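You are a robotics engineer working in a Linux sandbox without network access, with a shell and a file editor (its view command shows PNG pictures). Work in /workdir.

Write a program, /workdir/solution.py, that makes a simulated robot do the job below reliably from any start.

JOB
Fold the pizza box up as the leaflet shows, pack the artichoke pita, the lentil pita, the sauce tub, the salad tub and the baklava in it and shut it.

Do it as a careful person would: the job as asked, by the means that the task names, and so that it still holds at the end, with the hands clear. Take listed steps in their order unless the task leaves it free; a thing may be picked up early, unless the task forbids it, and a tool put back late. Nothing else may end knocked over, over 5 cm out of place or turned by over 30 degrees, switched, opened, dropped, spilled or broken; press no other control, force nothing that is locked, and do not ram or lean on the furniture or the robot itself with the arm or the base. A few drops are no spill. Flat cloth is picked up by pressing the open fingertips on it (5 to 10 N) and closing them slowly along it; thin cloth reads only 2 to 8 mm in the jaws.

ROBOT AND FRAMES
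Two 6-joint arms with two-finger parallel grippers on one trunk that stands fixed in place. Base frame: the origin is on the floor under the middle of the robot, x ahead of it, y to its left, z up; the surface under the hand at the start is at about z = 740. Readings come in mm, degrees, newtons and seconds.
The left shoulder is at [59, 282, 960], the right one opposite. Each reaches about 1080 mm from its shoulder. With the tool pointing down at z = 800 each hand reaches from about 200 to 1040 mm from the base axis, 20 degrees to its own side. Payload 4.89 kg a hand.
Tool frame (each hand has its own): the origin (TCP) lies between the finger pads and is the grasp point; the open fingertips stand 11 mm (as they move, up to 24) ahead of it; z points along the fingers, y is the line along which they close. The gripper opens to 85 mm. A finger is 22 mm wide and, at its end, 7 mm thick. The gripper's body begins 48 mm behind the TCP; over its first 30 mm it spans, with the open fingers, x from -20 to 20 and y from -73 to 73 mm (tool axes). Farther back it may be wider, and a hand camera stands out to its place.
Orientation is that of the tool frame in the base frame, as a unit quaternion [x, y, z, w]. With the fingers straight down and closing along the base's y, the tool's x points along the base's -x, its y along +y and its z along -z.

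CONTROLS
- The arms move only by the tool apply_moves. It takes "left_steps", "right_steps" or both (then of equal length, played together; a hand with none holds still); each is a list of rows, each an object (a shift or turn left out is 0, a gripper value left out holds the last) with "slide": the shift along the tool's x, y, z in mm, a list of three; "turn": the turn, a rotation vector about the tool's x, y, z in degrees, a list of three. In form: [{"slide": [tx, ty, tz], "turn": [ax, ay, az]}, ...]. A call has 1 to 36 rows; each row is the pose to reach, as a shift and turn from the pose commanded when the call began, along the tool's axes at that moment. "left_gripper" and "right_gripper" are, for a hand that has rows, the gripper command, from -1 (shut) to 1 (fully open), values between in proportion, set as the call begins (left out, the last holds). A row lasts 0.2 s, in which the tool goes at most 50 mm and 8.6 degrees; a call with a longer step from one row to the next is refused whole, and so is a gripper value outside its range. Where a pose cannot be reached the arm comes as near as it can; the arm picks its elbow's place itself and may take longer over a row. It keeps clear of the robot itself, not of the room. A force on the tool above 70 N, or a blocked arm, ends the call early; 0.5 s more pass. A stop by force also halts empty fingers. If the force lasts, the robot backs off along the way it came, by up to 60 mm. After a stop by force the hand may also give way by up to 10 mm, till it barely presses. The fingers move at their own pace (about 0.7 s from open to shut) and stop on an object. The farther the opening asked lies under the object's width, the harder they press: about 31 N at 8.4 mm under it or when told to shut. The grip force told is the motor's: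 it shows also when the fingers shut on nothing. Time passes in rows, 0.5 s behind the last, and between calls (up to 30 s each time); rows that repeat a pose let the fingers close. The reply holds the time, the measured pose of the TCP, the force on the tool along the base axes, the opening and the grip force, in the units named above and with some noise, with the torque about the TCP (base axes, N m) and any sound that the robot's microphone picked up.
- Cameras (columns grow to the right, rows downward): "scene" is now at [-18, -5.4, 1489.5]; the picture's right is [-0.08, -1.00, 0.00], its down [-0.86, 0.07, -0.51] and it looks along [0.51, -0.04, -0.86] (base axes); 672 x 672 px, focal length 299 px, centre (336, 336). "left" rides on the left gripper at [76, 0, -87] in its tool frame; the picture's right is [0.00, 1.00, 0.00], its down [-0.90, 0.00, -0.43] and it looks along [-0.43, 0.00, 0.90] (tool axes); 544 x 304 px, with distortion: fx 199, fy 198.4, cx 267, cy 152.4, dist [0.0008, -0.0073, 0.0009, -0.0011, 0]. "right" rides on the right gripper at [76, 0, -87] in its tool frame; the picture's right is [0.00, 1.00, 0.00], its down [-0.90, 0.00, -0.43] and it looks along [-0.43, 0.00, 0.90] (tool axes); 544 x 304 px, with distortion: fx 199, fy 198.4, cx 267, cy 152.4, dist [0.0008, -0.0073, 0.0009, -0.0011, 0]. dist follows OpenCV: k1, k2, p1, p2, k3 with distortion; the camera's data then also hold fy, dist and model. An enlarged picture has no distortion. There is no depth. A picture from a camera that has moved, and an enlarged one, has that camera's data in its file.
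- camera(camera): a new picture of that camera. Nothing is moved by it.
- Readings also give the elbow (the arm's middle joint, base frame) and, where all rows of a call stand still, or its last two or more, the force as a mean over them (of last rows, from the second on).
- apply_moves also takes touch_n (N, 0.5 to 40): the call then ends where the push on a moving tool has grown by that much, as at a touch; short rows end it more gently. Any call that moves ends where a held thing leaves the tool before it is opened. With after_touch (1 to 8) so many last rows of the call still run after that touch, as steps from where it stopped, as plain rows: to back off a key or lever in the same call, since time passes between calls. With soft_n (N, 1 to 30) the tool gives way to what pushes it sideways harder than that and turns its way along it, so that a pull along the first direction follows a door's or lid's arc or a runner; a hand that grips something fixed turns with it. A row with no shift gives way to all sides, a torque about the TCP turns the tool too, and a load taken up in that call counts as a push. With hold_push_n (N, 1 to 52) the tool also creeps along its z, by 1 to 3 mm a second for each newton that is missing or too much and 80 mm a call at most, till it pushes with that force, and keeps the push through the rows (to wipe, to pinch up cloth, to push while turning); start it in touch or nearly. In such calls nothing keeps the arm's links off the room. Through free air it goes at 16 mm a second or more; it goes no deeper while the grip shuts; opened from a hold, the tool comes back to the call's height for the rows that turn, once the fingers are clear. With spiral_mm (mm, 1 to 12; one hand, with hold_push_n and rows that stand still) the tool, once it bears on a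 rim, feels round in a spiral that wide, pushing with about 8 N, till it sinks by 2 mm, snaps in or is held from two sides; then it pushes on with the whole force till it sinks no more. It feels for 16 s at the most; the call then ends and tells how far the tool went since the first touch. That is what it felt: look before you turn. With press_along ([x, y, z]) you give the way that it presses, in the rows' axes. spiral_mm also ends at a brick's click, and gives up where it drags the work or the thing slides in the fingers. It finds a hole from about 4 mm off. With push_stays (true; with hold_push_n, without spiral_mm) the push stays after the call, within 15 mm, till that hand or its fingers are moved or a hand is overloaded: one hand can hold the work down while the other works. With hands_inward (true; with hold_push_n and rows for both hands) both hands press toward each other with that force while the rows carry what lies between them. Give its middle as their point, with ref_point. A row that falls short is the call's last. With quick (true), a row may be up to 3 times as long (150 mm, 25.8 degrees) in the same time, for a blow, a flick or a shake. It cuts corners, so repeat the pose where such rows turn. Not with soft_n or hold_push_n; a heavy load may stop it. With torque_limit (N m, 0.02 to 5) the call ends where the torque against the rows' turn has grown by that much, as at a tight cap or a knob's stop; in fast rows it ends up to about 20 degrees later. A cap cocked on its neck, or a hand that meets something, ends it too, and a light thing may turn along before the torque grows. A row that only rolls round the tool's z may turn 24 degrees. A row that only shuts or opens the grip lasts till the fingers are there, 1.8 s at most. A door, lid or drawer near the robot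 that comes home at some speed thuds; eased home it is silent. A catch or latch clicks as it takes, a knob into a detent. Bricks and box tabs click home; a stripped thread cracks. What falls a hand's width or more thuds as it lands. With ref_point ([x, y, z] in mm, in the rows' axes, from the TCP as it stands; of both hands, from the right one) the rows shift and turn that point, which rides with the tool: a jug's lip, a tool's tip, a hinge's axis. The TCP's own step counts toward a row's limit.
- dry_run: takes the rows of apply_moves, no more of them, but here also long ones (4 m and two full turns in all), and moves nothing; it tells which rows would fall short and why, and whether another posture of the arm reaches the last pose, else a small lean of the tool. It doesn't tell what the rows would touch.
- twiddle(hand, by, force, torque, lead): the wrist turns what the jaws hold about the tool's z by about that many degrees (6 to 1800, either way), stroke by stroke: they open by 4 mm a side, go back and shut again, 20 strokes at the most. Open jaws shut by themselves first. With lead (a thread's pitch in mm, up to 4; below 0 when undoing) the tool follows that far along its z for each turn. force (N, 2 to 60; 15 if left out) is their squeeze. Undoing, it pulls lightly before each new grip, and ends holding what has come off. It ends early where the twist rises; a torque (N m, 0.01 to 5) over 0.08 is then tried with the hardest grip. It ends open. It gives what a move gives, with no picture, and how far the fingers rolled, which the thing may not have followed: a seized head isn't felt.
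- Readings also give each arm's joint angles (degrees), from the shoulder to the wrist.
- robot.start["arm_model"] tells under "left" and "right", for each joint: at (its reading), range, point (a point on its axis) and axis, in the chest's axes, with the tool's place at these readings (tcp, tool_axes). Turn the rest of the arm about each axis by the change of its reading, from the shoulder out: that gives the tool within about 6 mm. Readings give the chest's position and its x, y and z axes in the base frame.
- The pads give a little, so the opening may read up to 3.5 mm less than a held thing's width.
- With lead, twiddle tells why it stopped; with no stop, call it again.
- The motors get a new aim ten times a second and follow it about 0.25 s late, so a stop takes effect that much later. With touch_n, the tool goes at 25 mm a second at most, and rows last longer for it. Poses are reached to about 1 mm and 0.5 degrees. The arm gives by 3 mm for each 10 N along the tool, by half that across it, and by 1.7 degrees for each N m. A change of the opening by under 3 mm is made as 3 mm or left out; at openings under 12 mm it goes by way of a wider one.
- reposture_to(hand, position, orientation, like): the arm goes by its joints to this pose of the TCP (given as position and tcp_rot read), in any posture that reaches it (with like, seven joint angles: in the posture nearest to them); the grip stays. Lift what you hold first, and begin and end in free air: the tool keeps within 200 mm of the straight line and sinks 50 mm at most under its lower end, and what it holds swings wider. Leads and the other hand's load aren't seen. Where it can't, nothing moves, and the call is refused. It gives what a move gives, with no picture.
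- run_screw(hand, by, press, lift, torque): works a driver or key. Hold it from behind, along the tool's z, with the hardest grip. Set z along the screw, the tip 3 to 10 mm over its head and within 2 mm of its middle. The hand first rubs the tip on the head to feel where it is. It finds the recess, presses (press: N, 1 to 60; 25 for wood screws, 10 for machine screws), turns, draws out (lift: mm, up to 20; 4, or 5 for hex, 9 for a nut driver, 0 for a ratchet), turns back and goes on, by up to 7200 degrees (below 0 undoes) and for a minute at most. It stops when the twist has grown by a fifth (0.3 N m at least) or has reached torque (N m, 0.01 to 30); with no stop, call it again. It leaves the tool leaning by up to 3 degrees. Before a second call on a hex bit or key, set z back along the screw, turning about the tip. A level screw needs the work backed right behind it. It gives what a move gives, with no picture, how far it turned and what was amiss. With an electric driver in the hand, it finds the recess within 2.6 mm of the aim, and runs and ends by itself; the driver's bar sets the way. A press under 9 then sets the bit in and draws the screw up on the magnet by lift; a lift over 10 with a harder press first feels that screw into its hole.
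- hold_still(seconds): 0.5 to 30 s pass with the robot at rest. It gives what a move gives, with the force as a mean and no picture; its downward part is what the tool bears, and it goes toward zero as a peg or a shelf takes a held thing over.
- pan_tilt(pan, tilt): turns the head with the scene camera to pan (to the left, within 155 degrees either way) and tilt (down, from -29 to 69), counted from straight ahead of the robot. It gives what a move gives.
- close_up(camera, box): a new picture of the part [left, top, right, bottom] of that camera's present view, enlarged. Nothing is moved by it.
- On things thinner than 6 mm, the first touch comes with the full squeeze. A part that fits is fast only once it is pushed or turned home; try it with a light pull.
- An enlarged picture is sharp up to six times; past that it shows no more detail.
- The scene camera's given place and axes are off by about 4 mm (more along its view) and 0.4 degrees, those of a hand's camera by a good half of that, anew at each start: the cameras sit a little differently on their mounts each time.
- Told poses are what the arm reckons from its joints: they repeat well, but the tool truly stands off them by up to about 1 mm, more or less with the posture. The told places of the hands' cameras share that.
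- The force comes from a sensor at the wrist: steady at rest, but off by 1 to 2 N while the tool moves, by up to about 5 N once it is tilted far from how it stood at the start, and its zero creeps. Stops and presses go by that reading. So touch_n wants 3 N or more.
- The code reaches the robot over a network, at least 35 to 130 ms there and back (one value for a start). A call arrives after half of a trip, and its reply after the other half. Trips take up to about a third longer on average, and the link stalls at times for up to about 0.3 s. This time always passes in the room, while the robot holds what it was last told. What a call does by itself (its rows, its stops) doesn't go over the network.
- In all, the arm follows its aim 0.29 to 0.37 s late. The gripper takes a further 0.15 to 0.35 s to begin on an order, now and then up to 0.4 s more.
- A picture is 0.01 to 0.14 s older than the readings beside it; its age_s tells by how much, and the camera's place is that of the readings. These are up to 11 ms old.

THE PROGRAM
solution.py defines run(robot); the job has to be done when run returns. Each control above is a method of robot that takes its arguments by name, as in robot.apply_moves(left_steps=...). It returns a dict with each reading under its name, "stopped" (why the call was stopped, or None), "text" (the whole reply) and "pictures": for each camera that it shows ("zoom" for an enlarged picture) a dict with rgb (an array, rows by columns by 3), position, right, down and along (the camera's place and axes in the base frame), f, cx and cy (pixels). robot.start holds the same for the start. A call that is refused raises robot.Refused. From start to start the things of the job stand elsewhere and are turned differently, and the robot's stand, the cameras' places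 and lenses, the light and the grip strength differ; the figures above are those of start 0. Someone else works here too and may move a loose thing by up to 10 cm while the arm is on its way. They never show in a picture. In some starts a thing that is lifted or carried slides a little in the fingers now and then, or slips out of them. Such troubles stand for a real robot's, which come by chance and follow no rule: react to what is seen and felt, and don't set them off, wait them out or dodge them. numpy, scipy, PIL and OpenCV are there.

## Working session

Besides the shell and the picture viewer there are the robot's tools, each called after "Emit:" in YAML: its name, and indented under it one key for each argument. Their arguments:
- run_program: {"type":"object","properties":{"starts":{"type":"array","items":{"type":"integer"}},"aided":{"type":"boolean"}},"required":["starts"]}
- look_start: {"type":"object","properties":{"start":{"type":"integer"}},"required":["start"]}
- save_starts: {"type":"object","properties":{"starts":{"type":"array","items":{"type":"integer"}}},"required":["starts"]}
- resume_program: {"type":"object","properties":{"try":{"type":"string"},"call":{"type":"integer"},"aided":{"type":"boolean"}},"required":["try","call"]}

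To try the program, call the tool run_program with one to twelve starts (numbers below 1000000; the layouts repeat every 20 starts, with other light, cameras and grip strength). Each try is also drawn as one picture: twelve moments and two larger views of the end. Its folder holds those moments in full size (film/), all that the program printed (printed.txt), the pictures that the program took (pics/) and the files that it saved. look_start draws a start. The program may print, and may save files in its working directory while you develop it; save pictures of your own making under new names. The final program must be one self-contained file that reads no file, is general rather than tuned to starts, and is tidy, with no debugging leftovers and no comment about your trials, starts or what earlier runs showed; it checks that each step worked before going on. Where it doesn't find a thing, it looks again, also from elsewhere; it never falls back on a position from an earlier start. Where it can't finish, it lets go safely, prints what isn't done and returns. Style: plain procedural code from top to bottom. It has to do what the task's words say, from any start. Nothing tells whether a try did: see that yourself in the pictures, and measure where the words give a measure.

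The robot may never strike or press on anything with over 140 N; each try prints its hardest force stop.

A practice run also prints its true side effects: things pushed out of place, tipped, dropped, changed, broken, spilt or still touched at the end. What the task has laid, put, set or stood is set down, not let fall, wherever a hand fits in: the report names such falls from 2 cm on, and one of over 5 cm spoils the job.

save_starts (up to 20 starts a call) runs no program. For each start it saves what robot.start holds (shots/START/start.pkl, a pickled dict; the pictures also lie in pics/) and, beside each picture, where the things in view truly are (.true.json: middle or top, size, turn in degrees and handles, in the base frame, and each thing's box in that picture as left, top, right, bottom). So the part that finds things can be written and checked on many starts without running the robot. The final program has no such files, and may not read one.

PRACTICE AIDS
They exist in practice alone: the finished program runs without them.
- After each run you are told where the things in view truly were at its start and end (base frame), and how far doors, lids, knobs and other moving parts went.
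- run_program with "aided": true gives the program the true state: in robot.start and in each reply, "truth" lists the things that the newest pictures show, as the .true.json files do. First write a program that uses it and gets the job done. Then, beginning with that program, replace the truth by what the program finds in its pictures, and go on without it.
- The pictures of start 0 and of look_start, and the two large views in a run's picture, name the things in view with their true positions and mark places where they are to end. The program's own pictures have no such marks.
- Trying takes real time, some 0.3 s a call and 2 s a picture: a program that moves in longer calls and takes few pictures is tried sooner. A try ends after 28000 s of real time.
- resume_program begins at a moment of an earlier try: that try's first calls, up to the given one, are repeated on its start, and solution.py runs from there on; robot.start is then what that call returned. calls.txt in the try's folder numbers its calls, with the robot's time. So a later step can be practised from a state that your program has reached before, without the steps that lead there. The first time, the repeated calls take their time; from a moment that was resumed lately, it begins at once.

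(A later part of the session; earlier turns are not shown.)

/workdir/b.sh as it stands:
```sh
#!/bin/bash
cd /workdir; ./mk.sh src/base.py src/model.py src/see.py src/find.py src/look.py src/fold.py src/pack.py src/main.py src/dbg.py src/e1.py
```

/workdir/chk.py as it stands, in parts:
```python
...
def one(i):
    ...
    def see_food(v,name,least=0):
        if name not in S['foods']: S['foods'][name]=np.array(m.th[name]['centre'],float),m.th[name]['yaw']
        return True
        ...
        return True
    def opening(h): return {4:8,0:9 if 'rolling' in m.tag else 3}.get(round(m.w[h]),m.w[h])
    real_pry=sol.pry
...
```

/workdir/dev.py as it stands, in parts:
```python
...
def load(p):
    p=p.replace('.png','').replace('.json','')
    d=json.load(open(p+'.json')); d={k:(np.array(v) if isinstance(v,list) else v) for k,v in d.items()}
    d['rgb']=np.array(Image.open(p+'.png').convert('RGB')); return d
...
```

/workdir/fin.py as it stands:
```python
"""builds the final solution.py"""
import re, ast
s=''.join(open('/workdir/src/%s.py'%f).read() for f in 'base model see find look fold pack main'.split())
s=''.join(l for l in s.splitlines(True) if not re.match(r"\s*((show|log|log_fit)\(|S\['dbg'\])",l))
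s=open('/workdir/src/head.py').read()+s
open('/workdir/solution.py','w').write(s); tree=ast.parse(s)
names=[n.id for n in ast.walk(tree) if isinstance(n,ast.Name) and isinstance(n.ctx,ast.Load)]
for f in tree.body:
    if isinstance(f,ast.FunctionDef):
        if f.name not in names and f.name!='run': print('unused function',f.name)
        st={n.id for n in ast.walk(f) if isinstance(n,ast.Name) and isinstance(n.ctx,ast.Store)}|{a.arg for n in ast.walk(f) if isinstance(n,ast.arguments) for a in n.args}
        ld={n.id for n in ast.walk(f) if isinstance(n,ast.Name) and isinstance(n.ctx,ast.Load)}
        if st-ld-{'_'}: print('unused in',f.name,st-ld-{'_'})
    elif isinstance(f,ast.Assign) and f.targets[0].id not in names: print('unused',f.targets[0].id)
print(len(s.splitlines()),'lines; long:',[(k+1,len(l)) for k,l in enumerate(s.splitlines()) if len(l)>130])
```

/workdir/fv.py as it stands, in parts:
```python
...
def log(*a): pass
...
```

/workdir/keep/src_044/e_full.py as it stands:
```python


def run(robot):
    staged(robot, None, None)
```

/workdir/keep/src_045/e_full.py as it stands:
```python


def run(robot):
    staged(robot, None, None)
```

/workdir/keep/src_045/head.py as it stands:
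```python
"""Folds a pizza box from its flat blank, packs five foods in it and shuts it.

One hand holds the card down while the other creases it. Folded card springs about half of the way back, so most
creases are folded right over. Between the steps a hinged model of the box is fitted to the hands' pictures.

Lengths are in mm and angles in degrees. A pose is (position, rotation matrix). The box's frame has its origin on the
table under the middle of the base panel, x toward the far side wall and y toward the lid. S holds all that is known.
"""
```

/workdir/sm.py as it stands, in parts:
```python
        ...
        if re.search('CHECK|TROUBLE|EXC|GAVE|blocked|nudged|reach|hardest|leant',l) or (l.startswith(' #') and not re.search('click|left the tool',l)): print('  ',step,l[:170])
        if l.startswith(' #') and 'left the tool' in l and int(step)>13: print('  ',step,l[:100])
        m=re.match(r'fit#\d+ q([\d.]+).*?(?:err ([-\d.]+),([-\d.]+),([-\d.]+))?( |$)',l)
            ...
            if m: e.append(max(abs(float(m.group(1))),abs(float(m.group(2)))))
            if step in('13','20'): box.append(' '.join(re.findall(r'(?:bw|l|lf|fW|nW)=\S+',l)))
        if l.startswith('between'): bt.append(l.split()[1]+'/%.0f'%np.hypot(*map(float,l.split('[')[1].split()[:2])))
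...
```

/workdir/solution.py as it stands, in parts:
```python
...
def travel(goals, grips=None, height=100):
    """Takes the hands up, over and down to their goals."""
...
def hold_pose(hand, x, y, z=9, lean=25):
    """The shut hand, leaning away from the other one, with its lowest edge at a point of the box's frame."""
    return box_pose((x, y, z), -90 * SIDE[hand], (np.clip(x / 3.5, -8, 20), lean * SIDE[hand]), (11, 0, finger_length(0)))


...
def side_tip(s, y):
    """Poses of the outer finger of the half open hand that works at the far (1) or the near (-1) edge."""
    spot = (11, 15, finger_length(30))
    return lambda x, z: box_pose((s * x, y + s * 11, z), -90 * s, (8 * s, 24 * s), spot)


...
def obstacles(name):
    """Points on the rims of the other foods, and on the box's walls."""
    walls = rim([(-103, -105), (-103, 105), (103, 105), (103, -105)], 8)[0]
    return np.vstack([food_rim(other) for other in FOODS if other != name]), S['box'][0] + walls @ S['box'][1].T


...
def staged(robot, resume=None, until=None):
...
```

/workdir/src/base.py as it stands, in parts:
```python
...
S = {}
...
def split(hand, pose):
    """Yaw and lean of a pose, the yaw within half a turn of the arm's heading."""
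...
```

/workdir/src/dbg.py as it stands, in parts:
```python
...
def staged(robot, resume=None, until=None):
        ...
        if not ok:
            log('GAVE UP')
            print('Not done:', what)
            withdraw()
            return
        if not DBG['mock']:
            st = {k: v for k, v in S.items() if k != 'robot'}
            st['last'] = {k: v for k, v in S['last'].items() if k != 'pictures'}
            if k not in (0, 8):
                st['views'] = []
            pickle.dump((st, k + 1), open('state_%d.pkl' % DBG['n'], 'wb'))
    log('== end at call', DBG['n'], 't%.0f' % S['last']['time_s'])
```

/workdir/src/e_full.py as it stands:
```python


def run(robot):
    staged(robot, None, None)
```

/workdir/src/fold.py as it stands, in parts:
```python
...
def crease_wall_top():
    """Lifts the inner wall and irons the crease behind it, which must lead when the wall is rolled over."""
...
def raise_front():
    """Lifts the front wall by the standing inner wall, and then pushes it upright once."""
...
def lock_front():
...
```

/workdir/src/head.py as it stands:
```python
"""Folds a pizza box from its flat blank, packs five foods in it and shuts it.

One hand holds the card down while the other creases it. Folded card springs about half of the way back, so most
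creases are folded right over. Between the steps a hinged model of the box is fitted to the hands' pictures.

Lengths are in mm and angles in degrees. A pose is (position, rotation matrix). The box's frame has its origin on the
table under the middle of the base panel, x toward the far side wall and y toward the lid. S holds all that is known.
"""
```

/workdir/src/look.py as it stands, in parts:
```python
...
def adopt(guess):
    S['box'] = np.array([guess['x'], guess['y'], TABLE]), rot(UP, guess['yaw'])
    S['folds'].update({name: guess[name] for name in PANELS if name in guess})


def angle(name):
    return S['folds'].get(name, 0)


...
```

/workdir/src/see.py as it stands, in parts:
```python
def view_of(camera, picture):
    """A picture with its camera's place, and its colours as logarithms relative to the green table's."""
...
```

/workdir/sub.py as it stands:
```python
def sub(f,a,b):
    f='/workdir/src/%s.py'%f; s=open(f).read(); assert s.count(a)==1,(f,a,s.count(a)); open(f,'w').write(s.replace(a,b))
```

```bash
cd /workdir && mkdir -p keep/src_049 && cp src/*.py keep/src_049/ && python3 sm.py '049*' | cut -c1-200; for d in runs/049_start*; do echo "## $d"; grep -E '^(pushed|again|roll|wing|up)' $d/log.txt | sed -E 's/ l\[[^]]*\] F\[[^]]*\] w0\/[0-9]+//; s/r\[[-0-9.]+ +/[/; s/F\[[-0-9.]+ +/F[/; s/ (fs|ns|nfe)=[0-9]+//g; s/\.[0-9]?//g; s/ +\]/]/g; s/ err .*//' | awk '/^again/{k=0;sub(/\[[^]]*\] F\[[^]]*\] w[0-9\/]*/,"")} /^pushed/{sub(/\[.*w[0-9\/]*/,"")} /^roll/{k++; if(k<3) next; sub(/\[[^]]*\]/,"")} /^wing/{sub(/\[[^]]*\]/,"")} {printf "%s | ",$0}' | sed -E 's/ +/ /g' | cut -c1-330; echo; awk '/^== 2 /,/^== 3 /;/^== 9 /,/^== 10 /' $d/log.txt | grep -E '^(place|fit)' | sed -E 's/place \[ *([-0-9]+)[.0-9]* +([-0-9]+).*/>\1,\2/; s/fit.* box ([^ ]*).*/\1/'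 | tr '\n' ' '; echo; done
```

```text
## 049_start311 == end at call 270 t575
   18 see artichoke pita right 0.68 [514. 158. 756.] y0 err [3.8 -1.4 0. ] -12
   q>=0.95 err<=2.9 rolls 1 pries 6 sq 8 8 3 8 8 | between 0.51/2 0.40/2 0.36/1 0.42/1 0.33/6 | grip 53/6 53/4 52/17 52/17 38/5 | down 30.9 28. 28.1 28.8 28.6 29.8
   bw=25(26) lf=59(59) nW=94(94) | bw=89(89) l=89(92) lf=88(88)
## 049_start313 == end at call 279 t613
   16 see artichoke pita right 0.68 [527. 9. 756.] y12 err [5.1 -3.9 0. ] -1
   q>=0.95 err<=1.3 rolls 1 pries 7 sq 8 8 3 8 8 | between 0.36/1 0.48/2 0.32/1 0.48/1 0.31/2 | grip 53/4 53/3 52/18 52/18 37/4 | down 28. 27.5 27.7 45.8 45. 30.9
   bw=24(26) lf=52(57) nW=94(94) | bw=90(88) l=89(93) lf=88(87)
## 049_start315 == end at call 269 t563
   15 see baklava right 0.48 [533. -222. 752.] y156 err [-7.3 13.5 0. ] 67
   15  #203 stopped in row 3 (right hand): the held thing left the tool
   q>=0.96 err<=1.4 rolls 1 pries 6 sq 8 8 3 8 7 | between 0.34/1 0.30/1 0.28/1 0.40/1 0.30/4 | grip 53/4 52/3 52/18 52/18 37/4 | down 27.6 26.1 27.9 28.3 29.8
   bw=25(25) lf=57(57) nW=94(93) | bw=89(88) l=89(92) lf=88(87)
## 049_start316 == end at call 272 t587
   18 see artichoke pita right 0.59 [499. 239. 756.] y105 err [-0.7 -6.5 0. ] -88
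   q>=0.95 err<=2.9 rolls 1 pries 6 sq 8 8 3 8 7 | between 0.50/2 0.44/1 0.40/1 0.43/1 0.36/1 | grip 53/3 53/2 52/17 52/18 37/3 | down 27.4 26.6 29.6 27.7 29.4
   bw=25(26) lf=59(59) nW=94(94) | bw=88(88) l=90(92) lf=88(88)
## 049_start318 == end at call 288 t589
   14 blocked 0.0
   20  #284 stopped in row 3 (right hand): the held thing left the tool
   q>=0.95 err<=1.7 rolls 1 pries 6 sq 8 8 3 8 8 | between 0.13/29 0.37/2 0.47/2 0.31/1 0.36/1 0.37/9 | grip 53/4 53/3 52/4 52/5 37/4 | down 28.7 27.2 27.2 27.3 30.3
   bw=26(25) lf=58(58) nW=94(93) | bw=88(89) l=90(91) lf=88(89)
## 049_start319 == end at call 276 t572
   9 see artichoke pita right 0.44 [426. -178. 753.] y279 err [0.3 5. 0. ] 17
   q>=0.96 err<=1.1 rolls 1 pries 6 sq 8 8 3 8 8 | between 0.48/1 0.37/1 0.31/1 0.36/1 0.38/7 | grip 53/4 53/4 52/17 52/18 37/4 | down 28.2 27.9 30.2 27.9 29.4
   bw=25(25) lf=60(58) nW=93(93) | bw=87(88) l=91(92) lf=88(87)
## runs/049_start311
upright [-116 103] F[-0 -10] w3/21 fw=66 iw=12 wt=25 | pushed t=57 | again fw=77 iw=26 wt=62 | roll F[-0 5] w37/1 fw=79 iw=39 wt=76 | roll F[3 13] w32/7 fw=81 iw=63 wt=62 | up bw=86 lf=32 | wing F[-0 2] w3/21 lf=59 nW=90 | up bw=90 l=16 lf=59 | 

>474,220 474,224,-0.3 >484,105 485,105,0.0 
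## runs/049_start313
upright [-115 102] F[0 -13] w3/28 fw=70 iw=12 wt=21 | pushed t=58 | again fw=79 iw=24 wt=62 | roll F[0 4] w36/0 fw=81 iw=37 wt=79 | roll F[6 7] w32/4 ffe=89 fw=85 iw=67 wt=69 | up bw=88 lf=34 | wing F[1 0] w3/28 lf=57 nbe=94 nW=90 | up bw=90 l=15 lf=57 | 

>483,65 477,68,-1.7 >493,-41 495,-40,0.2 
## runs/049_start315
upright [-115 102] F[-0 -7] w3/27 fw=68 iw=10 wt=24 | pushed t=58 | again fw=79 iw=22 wt=65 | roll F[-1 4] w36/1 fw=80 iw=34 wt=79 | roll F[3 11] w32/5 fw=82 iw=56 wt=69 | up bw=85 lf=33 | wing F[-1 -0] w3/28 lf=57 nW=91 | up bw=90 l=16 lf=57 | 

>522,238 530,242,0.3 >520,131 518,131,-0.2 
## runs/049_start316
upright [-117 102] F[-1 -10] w3/18 fw=67 iw=11 wt=24 | pushed t=58 | again fw=77 iw=24 wt=63 | roll F[-0 3] w36/0 fw=78 iw=38 wt=77 | roll F[2 12] w33/6 fw=80 iw=60 wt=64 | up bw=87 lf=31 | wing F[-1 1] w3/18 lf=59 nW=90 | up bw=90 l=16 lf=59 | 

>465,308 472,312,-0.6 >475,188 474,188,-0.0 
## runs/049_start318
upright [-115 103] F[1 -13] w3/17 fw=67 iw=12 wt=23 | pushed t=58 | again fw=78 iw=23 wt=63 | roll F[-0 4] w37/1 fw=79 iw=36 wt=78 | roll F[4 13] w34/10 fw=80 iw=59 wt=65 | up bw=83 lf=32 | wing F[-0 1] w3/17 lf=58 nW=90 | up bw=90 l=16 lf=58 | 

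>465,251 473,252,-0.1 466,252,0.1 >475,142 472,140,-0.2 
## runs/049_start319
upright [-115 103] F[1 -16] w3/32 fw=70 iw=12 wt=19 | pushed t=57 | again fw=78 iw=23 wt=61 | roll F[-0 3] w36/0 fw=80 iw=36 wt=79 | roll F[3 11] w31/4 fw=82 iw=59 wt=68 | up bw=86 lf=31 | wing F[-0 1] w3/32 lf=58 nW=90 | up bw=90 l=16 lf=58 | 

>417,211 421,215,0.7 >427,104 428,104,0.1 
```

```bash
cd /workdir && python3 - <<'EOF'
import glob, json, os, re, numpy as np
for d in sorted(glob.glob('runs/04[3479]_start*')):
    steps=[(int(re.search(r'call (\d+)',l).group(1)),l.split()[1]) for l in open(d+'/log.txt') if l.startswith('== ') and 'call' in l]
    last={}
    for n in sorted(int(os.path.basename(f)[6:-5]) for f in glob.glob(d+'/truth_*.json')):
        t=json.load(open('%s/truth_%d.json'%(d,n)))['truth']
        b=t.get('pizza box')
        if b: box=np.array(b['centre'])
        for k,v in t.items():
            if k.split()[-1] in('pita','tub','baklava','leaflet'):
                c=np.array(v['centre'])
                if k in last and np.linalg.norm(c-last[k][0])>6 and np.abs(c-box)[:2].max()>100:
                    print(d[5:],k,'calls',last[k][1],n,'step',[s for c0,s in steps if c0<n][-1],'from',(last[k][0]-box)[:2].round(),'by',(c-last[k][0])[:2].round())
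                last[k]=c,n
EOF
python3 - <<'EOF'
import os; os.chdir('/workdir')
import fv, glob, json, numpy as np, dev
from fv import S
run='046_start301'; F=json.load(open('/workdir/runs/047_start301/fit_14.json'))
S['mounts']={(c,k):v for c,k,v in F['mounts']}; S['folds']={}; fv.adopt(F['guess']); S['foods']={}; S['table']=np.array([250,-340]),np.array([850,600])
for k in (8,18,41,57,71,85,127,135):
    f=glob.glob('/workdir/runs/%s/pics/%03d_*.png'%(run,k))[0]; v=fv.view_of('right',dev.load(f))
    print(k,fv.see_food(v,'artichoke pita',0.3),S['foods'].get('artichoke pita',[0])[0].round(),end=' | ')
EOF
```

```text
043_start57 artichoke pita calls 192 195 step 14 from [-154. -250.] by [50. 28.]
043_start57 artichoke pita calls 195 197 step 14 from [-104. -222.] by [8. 4.]
043_start57 artichoke pita calls 241 246 step 14 from [ -96. -218.] by [-12.  23.]
044_start112 artichoke pita calls 64 106 step 8 from [ -53. -295.] by [-81.   2.]
049_start315 lentil pita calls 61 96 step 8 from [  55. -334.] by [-98. -15.]
049_start318 artichoke pita calls 199 202 step 14 from [-130. -174.] by [82. 12.]
8 True [368. -50. 753.] | 18 True [368. -51. 753.] | 41 True [368. -50. 753.] | 57 True [368. -51. 753.] | 71 True [368. -50. 753.] | 85 True [368. -50. 753.] | 127 True [318. -15. 753.] | 135 True [318. -15. 753.] | 
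```

```bash
cd /workdir && grep 'fit#102' runs/047_start311/log.txt; python3 - <<'EOF'
from sub import sub
sub('fold', '''    S['doubts'] = ['front wall', 'wall top', 'inner wall']
    crease_wall_top()''', '''    crease_wall_top()''')
sub('fold', '''    S['folds'].update({'front wall': 44, 'wall top': 46, 'inner wall': 19})
    return True
''', '''    S['folds'].update({'front wall': 44, 'wall top': 46, 'inner wall': 19})
''')
sub('fold', '''def lock_front():
    if not S['holder']:
''', '''def fold_front():
    S['doubts'] = ['front wall', 'wall top', 'inner wall']
    if angle('front wall') < 15:
        raise_front()
    else:
''')
sub('main', '''         ('raising the front wall', raise_front),
         ('rolling the inner wall into its slots', lock_front),
''', '''         ('folding the front wall up and over into its slots', fold_front),
''')
EOF
grep -n "k not in (0, 8)" src/dbg.py; sed -i 's/k not in (0, 8)/k not in (0, 7)/' src/dbg.py; sed -i "s/int(step)>13/int(step)>12/g; s/('13','20')/('12','19')/" sm.py; grep -n "rolling" chk.py mock.py | cut -c1-80; sed -i "s/'rolling' in m.tag/'slots' in m.tag and abs(m.w['right'])<1 and S['folds'].get('front wall',0)>40/" chk.py; ./b.sh; python3 chk.py 1 3 9 2>&1 | cut -c1-160; sed -n '/^def fold_front/,/^def lid_arc/p' src/fold.py; grep -h '^pushed' runs/049*/log.txt | cut -c1-90
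```

```text
fit#102 q0.96 box 482,229,-1.4 err -0.7,-0.9,-0.4 fw=28(28) wt=64(55) iw=16(25)
106:            if k not in (0, 8):
chk.py:21:    def opening(h): return {4:8,0:9 if 'rolling' in m.tag else 3}.get(
t 447 place diffs [(9, [-9.0, -9.0])]
folding up the far side left leaflet | 9:19 3:23 | link1 #11
packing the lentil pita right leaflet | 3:21 | link1 #154
def fold_front():
    S['doubts'] = ['front wall', 'wall top', 'inner wall']
    if angle('front wall') < 15:
        raise_front()
    else:
        travel({'right': outer(200, 70, 30, 36)}, {'right': 36})
        hold('left', 48, 0, 30)
    if not (any(roll_inner_wall(pad) for pad in (115, 117, 113.5)) and tuck()):
        raise Trouble('the inner wall jams')
    let_up('left')
    S['folds'].update({'front wall': 90, 'wall top': 81, 'inner wall': 98, 'far side': 90, 'near side': 90})
    look('front wall')
    return angle('front wall') > 82


def lid_arc(radius, angles):
pushed r[0.9 -130.4 59.8] F[-0.3 -4.5 3.1] w0/21 fw=86 iw=20 wt=57 err -1,0,-0
pushed r[0.1 -130.3 60. ] F[-0.5 -2.4 3.6] w0/27 fw=88 iw=20 wt=58 err 0,0,0
pushed r[1.1 -130.1 59.8] F[-1.1 -5.8 1.6] w0/26 fw=88 iw=17 wt=58 err -2,0,0
pushed r[0.3 -131.2 59.8] F[0.5 -1.7 2.1] w0/19 fw=86 iw=19 wt=58 err 0,0,0
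pushed r[-0.1 -130. 60.4] F[0.8 -4.5 1.4] w0/15 fw=87 iw=19 wt=58 err 0,0,0
pushed r[0.4 -129.8 60. ] F[1. -3.7 -0.2] w0/30 fw=88 iw=20 wt=57 err 0,0,-0
```

```bash
cd /workdir && python3 fin.py && wc -l solution.py && python3 -c "import ast;ast.parse(open('solution.py').read())" && grep -n -E 'log\(|show\(|dbg|DBG|truth|open\(|pickle|json' solution.py; awk 'length>125{print FILENAME": "FNR" "length}' solution.py; cp solution.py keep/final_050.py; mkdir -p keep/src_050 && cp src/*.py keep/src_050/
```

```text
1211 lines; long: []
1211 solution.py
213:    red, green, blue = cv2.split(np.log((rgb + 6) / (400 - rgb)))
solution.py: 726 130
solution.py: 1013 129
```

```bash
cd /workdir && sed -n '726p;1013p' solution.py; python3 - <<'EOF'
from sub import sub
sub('fold', '''    travel({hand: side_tip(s, 0)(163, 6), holder: hold_pose(holder, -45 * s, 0, lean=25 if s > 0 else 16)}, {hand: 30, holder: 0})
''', '''    holding = hold_pose(holder, -45 * s, 0, lean=25 if s > 0 else 16)
    travel({hand: side_tip(s, 0)(163, 6), holder: holding}, {hand: 30, holder: 0})
''')
sub('pack', '''        clear = min(np.linalg.norm(np.vstack(obstacles(name))[:, :2] - p[:2], axis=1).min() for p in (goal, (goal + centre) / 2))
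''', '''        others = np.vstack(obstacles(name))[:, :2]
        clear = min(np.linalg.norm(others - p[:2], axis=1).min() for p in (goal, (goal + centre) / 2))
''')
EOF
./b.sh; python3 chk.py 3 | cut -c1-100; python3 fin.py; awk 'length>125{print FILENAME": "FNR" "length}' solution.py; cp solution.py keep/final_050.py; cp src/*.py keep/src_050/; tail -22 solution.py
```

```text
    travel({hand: side_tip(s, 0)(163, 6), holder: hold_pose(holder, -45 * s, 0, lean=25 if s > 0 else 16)}, {hand: 30, holder: 0})
        clear = min(np.linalg.norm(np.vstack(obstacles(name))[:, :2] - p[:2], axis=1).min() for p in (goal, (goal + centre) / 2))
t 450 place diffs []
folding up the far side left leaflet | 3:23 | link1 #11
packing the lentil pita right leaflet | 3:21 | link1 #154
1213 lines; long: []
                    look(*S.get('doubts', []))
            troubled = False
            if step(*arguments):
                return True
            print(f'The check after {what} failed.')
        except (Trouble, S['robot'].Refused) as trouble:
            print(f'Trouble in {what}: {trouble}')
            troubled = True
    return False


def run(robot):
    begin(robot)
    for k, step in enumerate(STEPS):
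        if not attempt(*step):
            print('Not done:', '; '.join(what for what, *_ in STEPS[k:]))
            try:
                withdraw()
            except (Trouble, robot.Refused) as trouble:
                print('The hands could not be lifted clear:', trouble)
            return
    print('The box is folded, packed and shut.')
```

Emit:
run_program:
  starts: [400,402,403,406,407,409]

```text
start 400: the program ran to its end; ended at 566 s after 271 calls; force stops 0; side effects: none; picture: runs/050_start400/film.png
truly, at the start (base frame, mm): pizza box middle [387.0, 203.0, 741.0], turned -5.0 degrees; artichoke pita middle [648.0, -231.0, 753.0], turned -21.0 degrees; pizza box inside top [387.0, 205.0, 743.0], turned -5.0 degrees; lentil pita middle [489.0, -89.0, 753.0], turned -167.0 degrees; sauce tub middle [323.0, -197.0, 754.0], turned -93.0 degrees; salad tub middle [368.0, -106.0, 754.0], turned -119.0 degrees; baklava middle [536.0, -181.0, 752.0], turned 7.0 degrees; pizza box right side middle [514.0, 193.0, 741.0], turned to 0.0 degrees (shut 90.0, open 0.0); pizza box right back ear middle [525.0, 325.0, 741.0], turned to 0.0 degrees (shut 90.0, open 0.0); box leaflet middle [729.0, 102.0, 873.0], turned -93.0 degrees; pizza box back wall middle [398.0, 336.0, 741.0], turned to -0.0 degrees (shut 90.0, open 0.0); pizza box right front ear middle [503.0, 60.0, 741.0], turned to -0.0 degrees (shut 90.0, open 0.0); pizza box right lid wing middle [527.0, 457.0, 741.0], turned to 0.0 degrees (shut 90.0, open 0.0); pizza box front wall middle [375.0, 71.0, 741.0], turned to -0.0 degrees (shut 90.0, open 0.0); pizza box lid middle [409.0, 464.0, 741.0], turned to 0.0 degrees (shut 90.0, open 0.0); medium divider middle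 [380.0, -365.0, 782.0], turned 0.0 degrees
truly, at the end (base frame, mm): pizza box middle [454.0, 93.0, 741.0], turned -4.0 degrees; pizza box wall top middle [447.0, -10.0, 795.0], turned to 81.7 degrees (shut 90.0, open 0.0); pizza box lid flap middle [448.0, -2.0, 771.0], turned to 87.0 degrees (shut 90.0, open 0.0); pizza box inner wall middle [448.0, -6.0, 769.0], turned to 97.5 degrees (shut 90.0, open 0.0); pizza box front wall middle [447.0, -13.0, 768.0], turned to 89.5 degrees (shut 90.0, open 0.0); pizza box back wall middle [461.0, 201.0, 768.0], turned to 87.7 degrees (shut 90.0, open 0.0); pizza box lid middle [455.0, 100.0, 794.0], turned to 92.8 degrees (shut 90.0, open 0.0); pizza box left lid wing middle [359.0, 103.0, 772.0], turned to 94.1 degrees (shut 90.0, open 0.0); pizza box left side middle [353.0, 100.0, 768.0], turned to 89.5 degrees (shut 90.0, open 0.0); pizza box right side middle [556.0, 87.0, 768.0], turned to 89.8 degrees (shut 90.0, open 0.0); box leaflet middle [729.0, 102.0, 873.0], turned -93.0 degrees; medium divider middle [380.0, -365.0, 782.0], turned 0.0 degrees; tall divider middle [380.0, -405.0, 790.0], turned 0.0 degrees
truly, parts that move: pizza box right side turns from 90 (shut) to 0 (open) degrees: 0 at the start, 0 to 160.7 on the way, 89.8 at the end; pizza box right back ear turns from 90 (shut) to 0 (open) degrees: 0 at the start, -76.7 to 172 on the way, 90.8 at the end; pizza box back wall turns from 90 (shut) to 0 (open) degrees: -0 at the start, -0.5 to 90.5 on the way, 87.7 at the end; pizza box right front ear turns from 90 (shut) to 0 (open) degrees: -0 at the start, -76.7 to 172 on the way, 89.6 at the end; pizza box right lid wing turns from 90 (shut) to 0 (open) degrees: 0 at the start, 0 to 172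 on the way, 92.9 at the end; pizza box front wall turns from 90 (shut) to 0 (open) degrees: -0 at the start, -0 to 90.3 on the way, 89.5 at the end; pizza box lid turns from 90 (shut) to 0 (open) degrees: 0 at the start, -1.3 to 92.8 on the way, 92.8 at the end; pizza box wall top turns from 90 (shut) to 0 (open) degrees: -0 at the start, -0 to 135 on the way, 81.7 at the end
The box is folded, packed and shut.

start 402: the program ran to its end; ended at 580 s after 281 calls; force stops 0; side effects: none; picture: runs/050_start402/film.png
truly, at the start (base frame, mm): pizza box middle [464.0, 195.0, 741.0], turned 8.0 degrees; artichoke pita middle [287.0, -55.0, 753.0], turned 11.0 degrees; pizza box inside top [464.0, 196.0, 743.0], turned 8.0 degrees; lentil pita middle [436.0, -108.0, 753.0], turned 111.0 degrees; sauce tub middle [326.0, -156.0, 754.0], turned 93.0 degrees; salad tub middle [429.0, -221.0, 754.0], turned 103.0 degrees; baklava middle [621.0, -207.0, 752.0], turned 139.0 degrees; medium divider middle [380.0, -365.0, 782.0], turned 0.0 degrees; tall divider middle [380.0, -405.0, 790.0], turned 0.0 degrees; box leaflet middle [732.0, 247.0, 873.0], turned -86.0 degrees; slotted comb middle [516.0, -465.0, 764.0], turned -90.0 degrees; slotted comb middle [564.0, -465.0, 764.0], turned -90.0 degrees; pizza box right side middle [591.0, 211.0, 741.0], turned to 0.0 degrees (shut 90.0, open 0.0); comb holder middle [540.0, -465.0, 749.0], turned -90.0 degrees; pizza box right front ear middle [608.0, 80.0, 741.0], turned to -0.0 degrees (shut 90.0, open 0.0); short divider middle [380.0, -445.0, 774.0], turned 0.0 degrees
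truly, at the end (base frame, mm): pizza box middle [454.0, 115.0, 741.0], turned -4.0 degrees; pizza box wall top middle [447.0, 12.0, 795.0], turned to 81.0 degrees (shut 90.0, open 0.0); pizza box lid flap middle [447.0, 19.0, 773.0], turned to 89.6 degrees (shut 90.0, open 0.0); pizza box inner wall middle [447.0, 16.0, 769.0], turned to 98.1 degrees (shut 90.0, open 0.0); pizza box front wall middle [447.0, 9.0, 768.0], turned to 89.5 degrees (shut 90.0, open 0.0); pizza box back wall middle [461.0, 222.0, 768.0], turned to 89.5 degrees (shut 90.0, open 0.0); pizza box lid middle [454.0, 121.0, 795.0], turned to 90.5 degrees (shut 90.0, open 0.0); pizza box left lid wing middle [359.0, 123.0, 774.0], turned to 93.5 degrees (shut 90.0, open 0.0); pizza box left side middle [352.0, 122.0, 768.0], turned to 89.2 degrees (shut 90.0, open 0.0); pizza box right lid wing middle [550.0, 111.0, 774.0], turned to 92.0 degrees (shut 90.0, open 0.0); pizza box right side middle [555.0, 108.0, 768.0], turned to 90.2 degrees (shut 90.0, open 0.0); box leaflet middle [732.0, 247.0, 873.0], turned -86.0 degrees; medium divider middle [380.0, -365.0, 782.0], turned 0.0 degrees; tall divider middle [380.0, -405.0, 790.0], turned 0.0 degrees
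truly, parts that move: pizza box right side turns from 90 (shut) to 0 (open) degrees: 0 at the start, 0 to 160.6 on the way, 90.2 at the end; pizza box right front ear turns from 90 (shut) to 0 (open) degrees: -0 at the start, -76.6 to 172 on the way, 89.6 at the end; pizza box wall top turns from 90 (shut) to 0 (open) degrees: -0 at the start, -0 to 129.2 on the way, 81 at the end; pizza box inner wall turns from 90 (shut) to 0 (open) degrees: 0 at the start, -0.1 to 110.4 on the way, 98.1 at the end; pizza box front wall turns from 90 (shut) to 0 (open) degrees: -0 at the start, -0 to 90 on the way, 89.5 at the end; pizza box lid turns from 90 (shut) to 0 (open) degrees: 0 at the start, -0.3 to 90.5 on the way, 90.5 at the end; pizza box right lid wing turns from 90 (shut) to 0 (open) degrees: 0 at the start, 0 to 172 on the way, 92 at the end; pizza box lid flap turns from 90 (shut) to 0 (open) degrees: 0 at the start, 0 to 111.9 on the way, 89.6 at the end
The box is folded, packed and shut.

start 403: the program ran to its end; ended at 567 s after 285 calls; force stops 0; side effects: none; picture: runs/050_start403/film.png
truly, at the start (base frame, mm): pizza box middle [535.0, 320.0, 741.0], turned -17.0 degrees; artichoke pita middle [490.0, 16.0, 753.0], turned 85.0 degrees; pizza box inside top [536.0, 321.0, 743.0], turned -17.0 degrees; lentil pita middle [774.0, -58.0, 753.0], turned -15.0 degrees; sauce tub middle [441.0, -106.0, 754.0], turned -103.0 degrees; salad tub middle [637.0, -86.0, 754.0], turned 162.0 degrees; baklava middle [641.0, 61.0, 752.0], turned -157.0 degrees; medium divider middle [480.0, -265.0, 782.0], turned 0.0 degrees; tall divider middle [480.0, -305.0, 790.0], turned 0.0 degrees; box leaflet middle [832.0, 280.0, 873.0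], turned -91.0 degrees; pizza box right back ear middle [697.0, 408.0, 741.0], turned to 0.0 degrees (shut 90.0, open 0.0); pizza box right side middle [657.0, 281.0, 741.0], turned to 0.0 degrees (shut 90.0, open 0.0); short divider middle [480.0, -345.0, 774.0], turned 0.0 degrees; pizza box back wall middle [575.0, 447.0, 741.0], turned to -0.0 degrees (shut 90.0, open 0.0); pizza box inner wall middle [477.0, 136.0, 741.0], turned to 0.0 degrees (shut 90.0, open 0.0); slotted comb middle [616.0, -365.0, 764.0], turned -90.0 degrees
truly, at the end (base frame, mm): pizza box middle [516.0, 230.0, 741.0], turned -1.0 degrees; pizza box wall top middle [514.0, 126.0, 795.0], turned to 81.6 degrees (shut 90.0, open 0.0); pizza box lid flap middle [514.0, 134.0, 772.0], turned to 89.5 degrees (shut 90.0, open 0.0); pizza box inner wall middle [514.0, 130.0, 769.0], turned to 97.5 degrees (shut 90.0, open 0.0); pizza box front wall middle [514.0, 123.0, 768.0], turned to 89.5 degrees (shut 90.0, open 0.0); pizza box back wall middle [518.0, 337.0, 768.0], turned to 89.5 degrees (shut 90.0, open 0.0); pizza box lid middle [516.0, 235.0, 794.0], turned to 90.6 degrees (shut 90.0, open 0.0); pizza box left lid wing middle [420.0, 233.0, 773.0], turned to 93.2 degrees (shut 90.0, open 0.0); pizza box left side middle [414.0, 231.0, 768.0], turned to 89.2 degrees (shut 90.0, open 0.0); pizza box right side middle [618.0, 228.0, 768.0], turned to 89.3 degrees (shut 90.0, open 0.0); box leaflet middle [832.0, 280.0, 873.0], turned -91.0 degrees; medium divider middle [480.0, -265.0, 782.0], turned 0.0 degrees; tall divider middle [480.0, -305.0, 790.0], turned 0.0 degrees
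truly, parts that move: pizza box right back ear turns from 90 (shut) to 0 (open) degrees: 0 at the start, -77.4 to 172 on the way, 89.6 at the end; pizza box right side turns from 90 (shut) to 0 (open) degrees: 0 at the start, 0 to 160.9 on the way, 89.3 at the end; pizza box back wall turns from 90 (shut) to 0 (open) degrees: -0 at the start, -0.5 to 90.5 on the way, 89.5 at the end; pizza box inner wall turns from 90 (shut) to 0 (open) degrees: 0 at the start, -0.1 to 109.5 on the way, 97.5 at the end; pizza box front wall turns from 90 (shut) to 0 (open) degrees: -0 at the start, -0 to 89.9 on the way, 89.5 at the end; pizza box wall top turns from 90 (shut) to 0 (open) degrees: -0 at the start, -0 to 132.3 on the way, 81.6 at the end; pizza box right lid wing turns from 90 (shut) to 0 (open) degrees: 0 at the start, 0 to 172 on the way, 93.2 at the end; pizza box lid turns from 90 (shut) to 0 (open) degrees: 0 at the start, -0.5 to 90.6 on the way, 90.6 at the end
The artichoke pita is not in the hand.
The box is folded, packed and shut.

start 406: the program ran to its end; ended at 599 s after 276 calls; force stops 0; side effects: none; picture: runs/050_start406/film.png
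truly, at the start (base frame, mm): pizza box middle [433.0, 172.0, 741.0], turned 24.0 degrees; artichoke pita middle [396.0, -131.0, 753.0], turned 29.0 degrees; pizza box inside top [433.0, 173.0, 743.0], turned 24.0 degrees; lentil pita middle [560.0, -93.0, 753.0], turned 3.0 degrees; sauce tub middle [455.0, -248.0, 754.0], turned 166.0 degrees; salad tub middle [294.0, -111.0, 754.0], turned -82.0 degrees; baklava middle [566.0, -201.0, 752.0], turned 34.0 degrees; box leaflet middle [737.0, 129.0, 873.0], turned -89.0 degrees; slotted comb middle [564.0, -515.0, 764.0], turned -90.0 degrees; pizza box right side middle [550.0, 224.0, 741.0], turned to 0.0 degrees (shut 90.0, open 0.0); pizza box right front ear middle [604.0, 102.0, 741.0], turned to -0.0 degrees (shut 90.0, open 0.0); slotted comb middle [516.0, -515.0, 764.0], turned -90.0 degrees; comb holder middle [540.0, -515.0, 749.0], turned -90.0 degrees; pizza box front wall middle [488.0, 50.0, 741.0], turned to -0.0 degrees (shut 90.0, open 0.0); pizza box wall top middle [500.0, 22.0, 741.0], turned to -0.0 degrees (shut 90.0, open 0.0); medium divider middle [380.0, -415.0, 782.0], turned 0.0 degrees
truly, at the end (base frame, mm): pizza box middle [457.0, 73.0, 741.0], turned -3.0 degrees; pizza box wall top middle [452.0, -30.0, 795.0], turned to 81.4 degrees (shut 90.0, open 0.0); pizza box lid flap middle [453.0, -22.0, 772.0], turned to 88.2 degrees (shut 90.0, open 0.0); pizza box inner wall middle [452.0, -26.0, 769.0], turned to 97.7 degrees (shut 90.0, open 0.0); pizza box front wall middle [452.0, -33.0, 768.0], turned to 89.5 degrees (shut 90.0, open 0.0); pizza box back wall middle [462.0, 181.0, 768.0], turned to 88.5 degrees (shut 90.0, open 0.0); pizza box lid middle [457.0, 80.0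, 794.0], turned to 91.7 degrees (shut 90.0, open 0.0); pizza box left lid wing middle [361.0, 80.0, 773.0], turned to 93.5 degrees (shut 90.0, open 0.0); pizza box left side middle [355.0, 78.0, 768.0], turned to 89.3 degrees (shut 90.0, open 0.0); pizza box right lid wing middle [553.0, 72.0, 773.0], turned to 93.7 degrees (shut 90.0, open 0.0); pizza box right side middle [558.0, 69.0, 768.0], turned to 89.5 degrees (shut 90.0, open 0.0); box leaflet middle [737.0, 129.0, 873.0], turned -89.0 degrees; medium divider middle [380.0, -415.0, 782.0], turned 0.0 degrees
truly, parts that move: pizza box right side turns from 90 (shut) to 0 (open) degrees: 0 at the start, 0 to 160.4 on the way, 89.5 at the end; pizza box right front ear turns from 90 (shut) to 0 (open) degrees: -0 at the start, -75.7 to 172 on the way, 89.6 at the end; pizza box front wall turns from 90 (shut) to 0 (open) degrees: -0 at the start, -0 to 90 on the way, 89.5 at the end; pizza box wall top turns from 90 (shut) to 0 (open) degrees: -0 at the start, -0 to 131.3 on the way, 81.4 at the end; pizza box inner wall turns from 90 (shut) to 0 (open) degrees: 0 at the start, -0.1 to 109 on the way, 97.7 at the end; pizza box lid turns from 90 (shut) to 0 (open) degrees: 0 at the start, -0.2 to 91.7 on the way, 91.7 at the end; pizza box right lid wing turns from 90 (shut) to 0 (open) degrees: 0 at the start, 0 to 172 on the way, 93.7 at the end; pizza box lid flap turns from 90 (shut) to 0 (open) degrees: 0 at the start, 0 to 112.4 on the way, 88.2 at the end
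The box is folded, packed and shut.

start 407: the program ran to its end; ended at 619 s after 282 calls; force stops 0; side effects: none; picture: runs/050_start407/film.png
truly, at the start (base frame, mm): pizza box middle [400.0, 198.0, 741.0], turned -7.0 degrees; artichoke pita middle [368.0, -64.0, 753.0], turned -79.0 degrees; pizza box inside top [400.0, 199.0, 743.0], turned -7.0 degrees; lentil pita middle [548.0, -67.0, 753.0], turned 171.0 degrees; sauce tub middle [358.0, -174.0, 754.0], turned 29.0 degrees; salad tub middle [571.0, -164.0, 754.0], turned 65.0 degrees; baklava middle [241.0, 3.0, 752.0], turned -9.0 degrees; box leaflet middle [690.0, 309.0, 873.0], turned -88.0 degrees; slotted comb middle [514.0, -415.0, 764.0], turned -90.0 degrees; slotted comb middle [466.0, -415.0, 764.0], turned -90.0 degrees; comb holder middle [490.0, -415.0, 749.0], turned -90.0 degrees; pizza box right side middle [527.0, 181.0, 741.0], turned to 0.0 degrees (shut 90.0, open 0.0); medium divider middle [330.0, -315.0, 782.0], turned 0.0 degrees; tall divider middle [330.0, -355.0, 790.0], turned 0.0 degrees; pizza box right back ear middle [543.0, 313.0, 741.0], turned to 0.0 degrees (shut 90.0, open 0.0); pizza box right front ear middle [510.0, 50.0, 741.0], turned to -0.0 degrees (shut 90.0, open 0.0)
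truly, at the end (base frame, mm): pizza box middle [430.0, 148.0, 741.0], turned -4.0 degrees; pizza box wall top middle [423.0, 45.0, 795.0], turned to 81.6 degrees (shut 90.0, open 0.0); pizza box lid flap middle [424.0, 53.0, 772.0], turned to 88.0 degrees (shut 90.0, open 0.0); pizza box inner wall middle [424.0, 49.0, 769.0], turned to 97.6 degrees (shut 90.0, open 0.0); pizza box front wall middle [423.0, 42.0, 768.0], turned to 89.5 degrees (shut 90.0, open 0.0); pizza box back wall middle [438.0, 255.0, 768.0], turned to 88.3 degrees (shut 90.0, open 0.0); pizza box lid middle [431.0, 155.0, 794.0], turned to 91.9 degrees (shut 90.0, open 0.0); pizza box left lid wing middle [335.0, 158.0, 773.0], turned to 93.8 degrees (shut 90.0, open 0.0); pizza box left side middle [329.0, 155.0, 768.0], turned to 89.3 degrees (shut 90.0, open 0.0); box leaflet middle [690.0, 309.0, 873.0], turned -88.0 degrees; pizza box right lid wing middle [526.0, 144.0, 773.0], turned to 94.2 degrees (shut 90.0, open 0.0); pizza box right side middle [532.0, 141.0, 768.0], turned to 90.2 degrees (shut 90.0, open 0.0); medium divider middle [330.0, -315.0, 782.0], turned 0.0 degrees; tall divider middle [330.0, -355.0, 790.0], turned 0.0 degrees
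truly, parts that move: pizza box right side turns from 90 (shut) to 0 (open) degrees: 0 at the start, 0 to 160.9 on the way, 90.2 at the end; pizza box right back ear turns from 90 (shut) to 0 (open) degrees: 0 at the start, -77.6 to 172 on the way, 90.6 at the end; pizza box right front ear turns from 90 (shut) to 0 (open) degrees: -0 at the start, -77.6 to 172 on the way, 89.6 at the end; pizza box wall top turns from 90 (shut) to 0 (open) degrees: -0 at the start, -0 to 128.8 on the way, 81.6 at the end; pizza box front wall turns from 90 (shut) to 0 (open) degrees: -0 at the start, -0 to 89.9 on the way, 89.5 at the end; pizza box inner wall turns from 90 (shut) to 0 (open) degrees: 0 at the start, -0.1 to 108.9 on the way, 97.6 at the end; pizza box lid turns from 90 (shut) to 0 (open) degrees: 0 at the start, -0.2 to 91.9 on the way, 91.9 at the end; pizza box right lid wing turns from 90 (shut) to 0 (open) degrees: 0 at the start, 0 to 172 on the way, 94.2 at the end
The box is folded, packed and shut.

start 409: the program ran to its end; ended at 616 s after 297 calls; force stops 0; side effects: none; picture: runs/050_start409/film.png
truly, at the start (base frame, mm): pizza box middle [708.0, 218.0, 741.0], turned 24.0 degrees; artichoke pita middle [702.0, -125.0, 753.0], turned -57.0 degrees; pizza box inside top [707.0, 220.0, 743.0], turned 24.0 degrees; lentil pita middle [902.0, -80.0, 753.0], turned -22.0 degrees; sauce tub middle [555.0, -201.0, 754.0], turned -31.0 degrees; salad tub middle [651.0, -233.0, 754.0], turned -158.0 degrees; baklava middle [884.0, -205.0, 752.0], turned -54.0 degrees; tall divider middle [680.0, -405.0, 790.0], turned 0.0 degrees; medium divider middle [680.0, -365.0, 782.0], turned 0.0 degrees; short divider middle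 [680.0, -445.0, 774.0], turned 0.0 degrees; short divider middle [680.0, -485.0, 774.0], turned 0.0 degrees; tall divider middle [680.0, -525.0, 790.0], turned 0.0 degrees; divider holder middle [680.0, -465.0, 753.0], turned -90.0 degrees; pizza box left side middle [591.0, 166.0, 741.0], turned to 0.0 degrees (shut 90.0, open 0.0); slotted comb middle [816.0, -465.0, 764.0], turned -90.0 degrees; medium divider middle [680.0, -565.0, 782.0], turned 0.0 degrees
truly, at the end (base frame, mm): pizza box middle [712.0, 40.0, 741.0], turned -2.0 degrees; pizza box wall top middle [709.0, -64.0, 795.0], turned to 82.2 degrees (shut 90.0, open 0.0); pizza box lid flap middle [710.0, -55.0, 776.0], turned to 88.1 degrees (shut 90.0, open 0.0); pizza box inner wall middle [710.0, -60.0, 769.0], turned to 96.9 degrees (shut 90.0, open 0.0); pizza box front wall middle [709.0, -67.0, 768.0], turned to 89.5 degrees (shut 90.0, open 0.0); pizza box lid middle [712.0, 47.0, 796.0], turned to 91.5 degrees (shut 90.0, open 0.0); pizza box left lid wing middle [617.0, 46.0, 775.0], turned to 93.6 degrees (shut 90.0, open 0.0); pizza box back wall middle [715.0, 147.0, 768.0], turned to 87.6 degrees (shut 90.0, open 0.0); pizza box left side middle [611.0, 42.0, 768.0], turned to 89.6 degrees (shut 90.0, open 0.0); pizza box right lid wing middle [808.0, 40.0, 775.0], turned to 93.5 degrees (shut 90.0, open 0.0); pizza box right side middle [814.0, 37.0, 768.0], turned to 89.2 degrees (shut 90.0, open 0.0); box leaflet middle [1033.0, 215.0, 873.0], turned -90.0 degrees; medium divider middle [680.0, -365.0, 782.0], turned 0.0 degrees; tall divider middle [680.0, -405.0, 790.0], turned 0.0 degrees; short divider middle [680.0, -445.0, 774.0], turned 0.0 degrees
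truly, parts that move: pizza box left side turns from 90 (shut) to 0 (open) degrees: 0 at the start, 0 to 160.3 on the way, 89.6 at the end; pizza box wall top turns from 90 (shut) to 0 (open) degrees: -0 at the start, -0 to 127.9 on the way, 82.2 at the end; pizza box front wall turns from 90 (shut) to 0 (open) degrees: -0 at the start, -0 to 90 on the way, 89.5 at the end; pizza box inner wall turns from 90 (shut) to 0 (open) degrees: -0 at the start, -0.1 to 108.7 on the way, 96.9 at the end; pizza box lid turns from 90 (shut) to 0 (open) degrees: 0 at the start, -0.2 to 91.5 on the way, 91.5 at the end; pizza box right lid wing turns from 90 (shut) to 0 (open) degrees: 0 at the start, 0 to 172 on the way, 93.5 at the end; pizza box lid flap turns from 90 (shut) to 0 (open) degrees: 0 at the start, 0 to 112.7 on the way, 88.1 at the end; pizza box left front ear turns from 90 (shut) to 0 (open) degrees: 0 at the start, -75.6 to 172 on the way, 89.6 at the end
The box is folded, packed and shut.
```

```bash
cd /workdir; cat > endv.py <<'EOF'
import sys, glob, cv2, numpy as np
tiles=[]
for d in sorted(glob.glob('/workdir/runs/'+sys.argv[1])):
    L=sorted(glob.glob(d+'/pics/*_left.png')); R=sorted(glob.glob(d+'/pics/*_right.png'))
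    a=cv2.imread(L[-2])[20:270,0:330]; b=cv2.imread(R[-1])[20:270,190:470]
    cv2.putText(a,d[-3:],(4,20),0,0.7,(0,0,255),2); tiles.append(np.hstack([a,b]))
tiles+=[0*tiles[0]]*(len(tiles)%2)
cv2.imwrite('/workdir/pics/m.png',np.vstack([np.hstack(tiles[i:i+2]) for i in range(0,len(tiles),2)]))
EOF
python3 endv.py '050*'
```

```text
(no output)
```

View /workdir/pics/m.png

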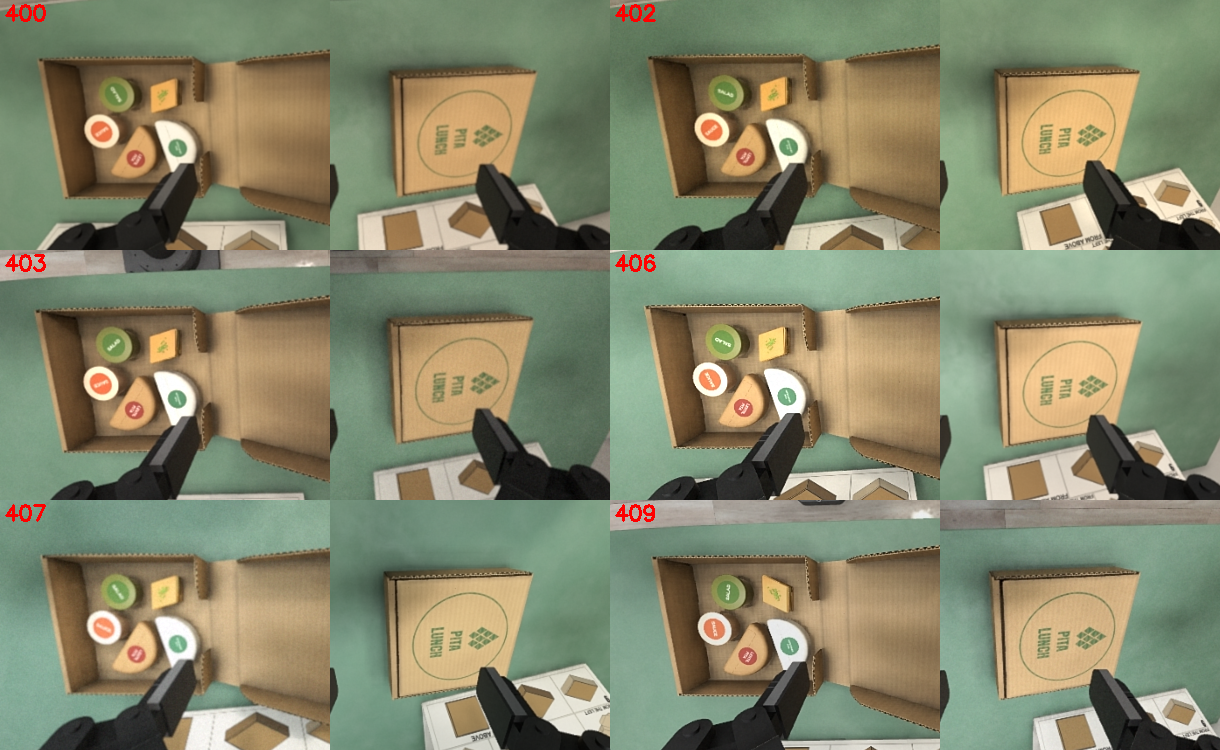

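```bash
cd /workdir && cat > src/e1.py <<'EOF'


def run(robot):
    real, calls = survey, []

    def blind_once(view):
        calls.append(1)
        return real(view) if len(calls) > 1 else None
    globals()['survey'] = blind_once
    staged(robot, None, 3)
EOF
./b.sh; cp src/e_full.py src/e1.py
```

```text
(no output)
```

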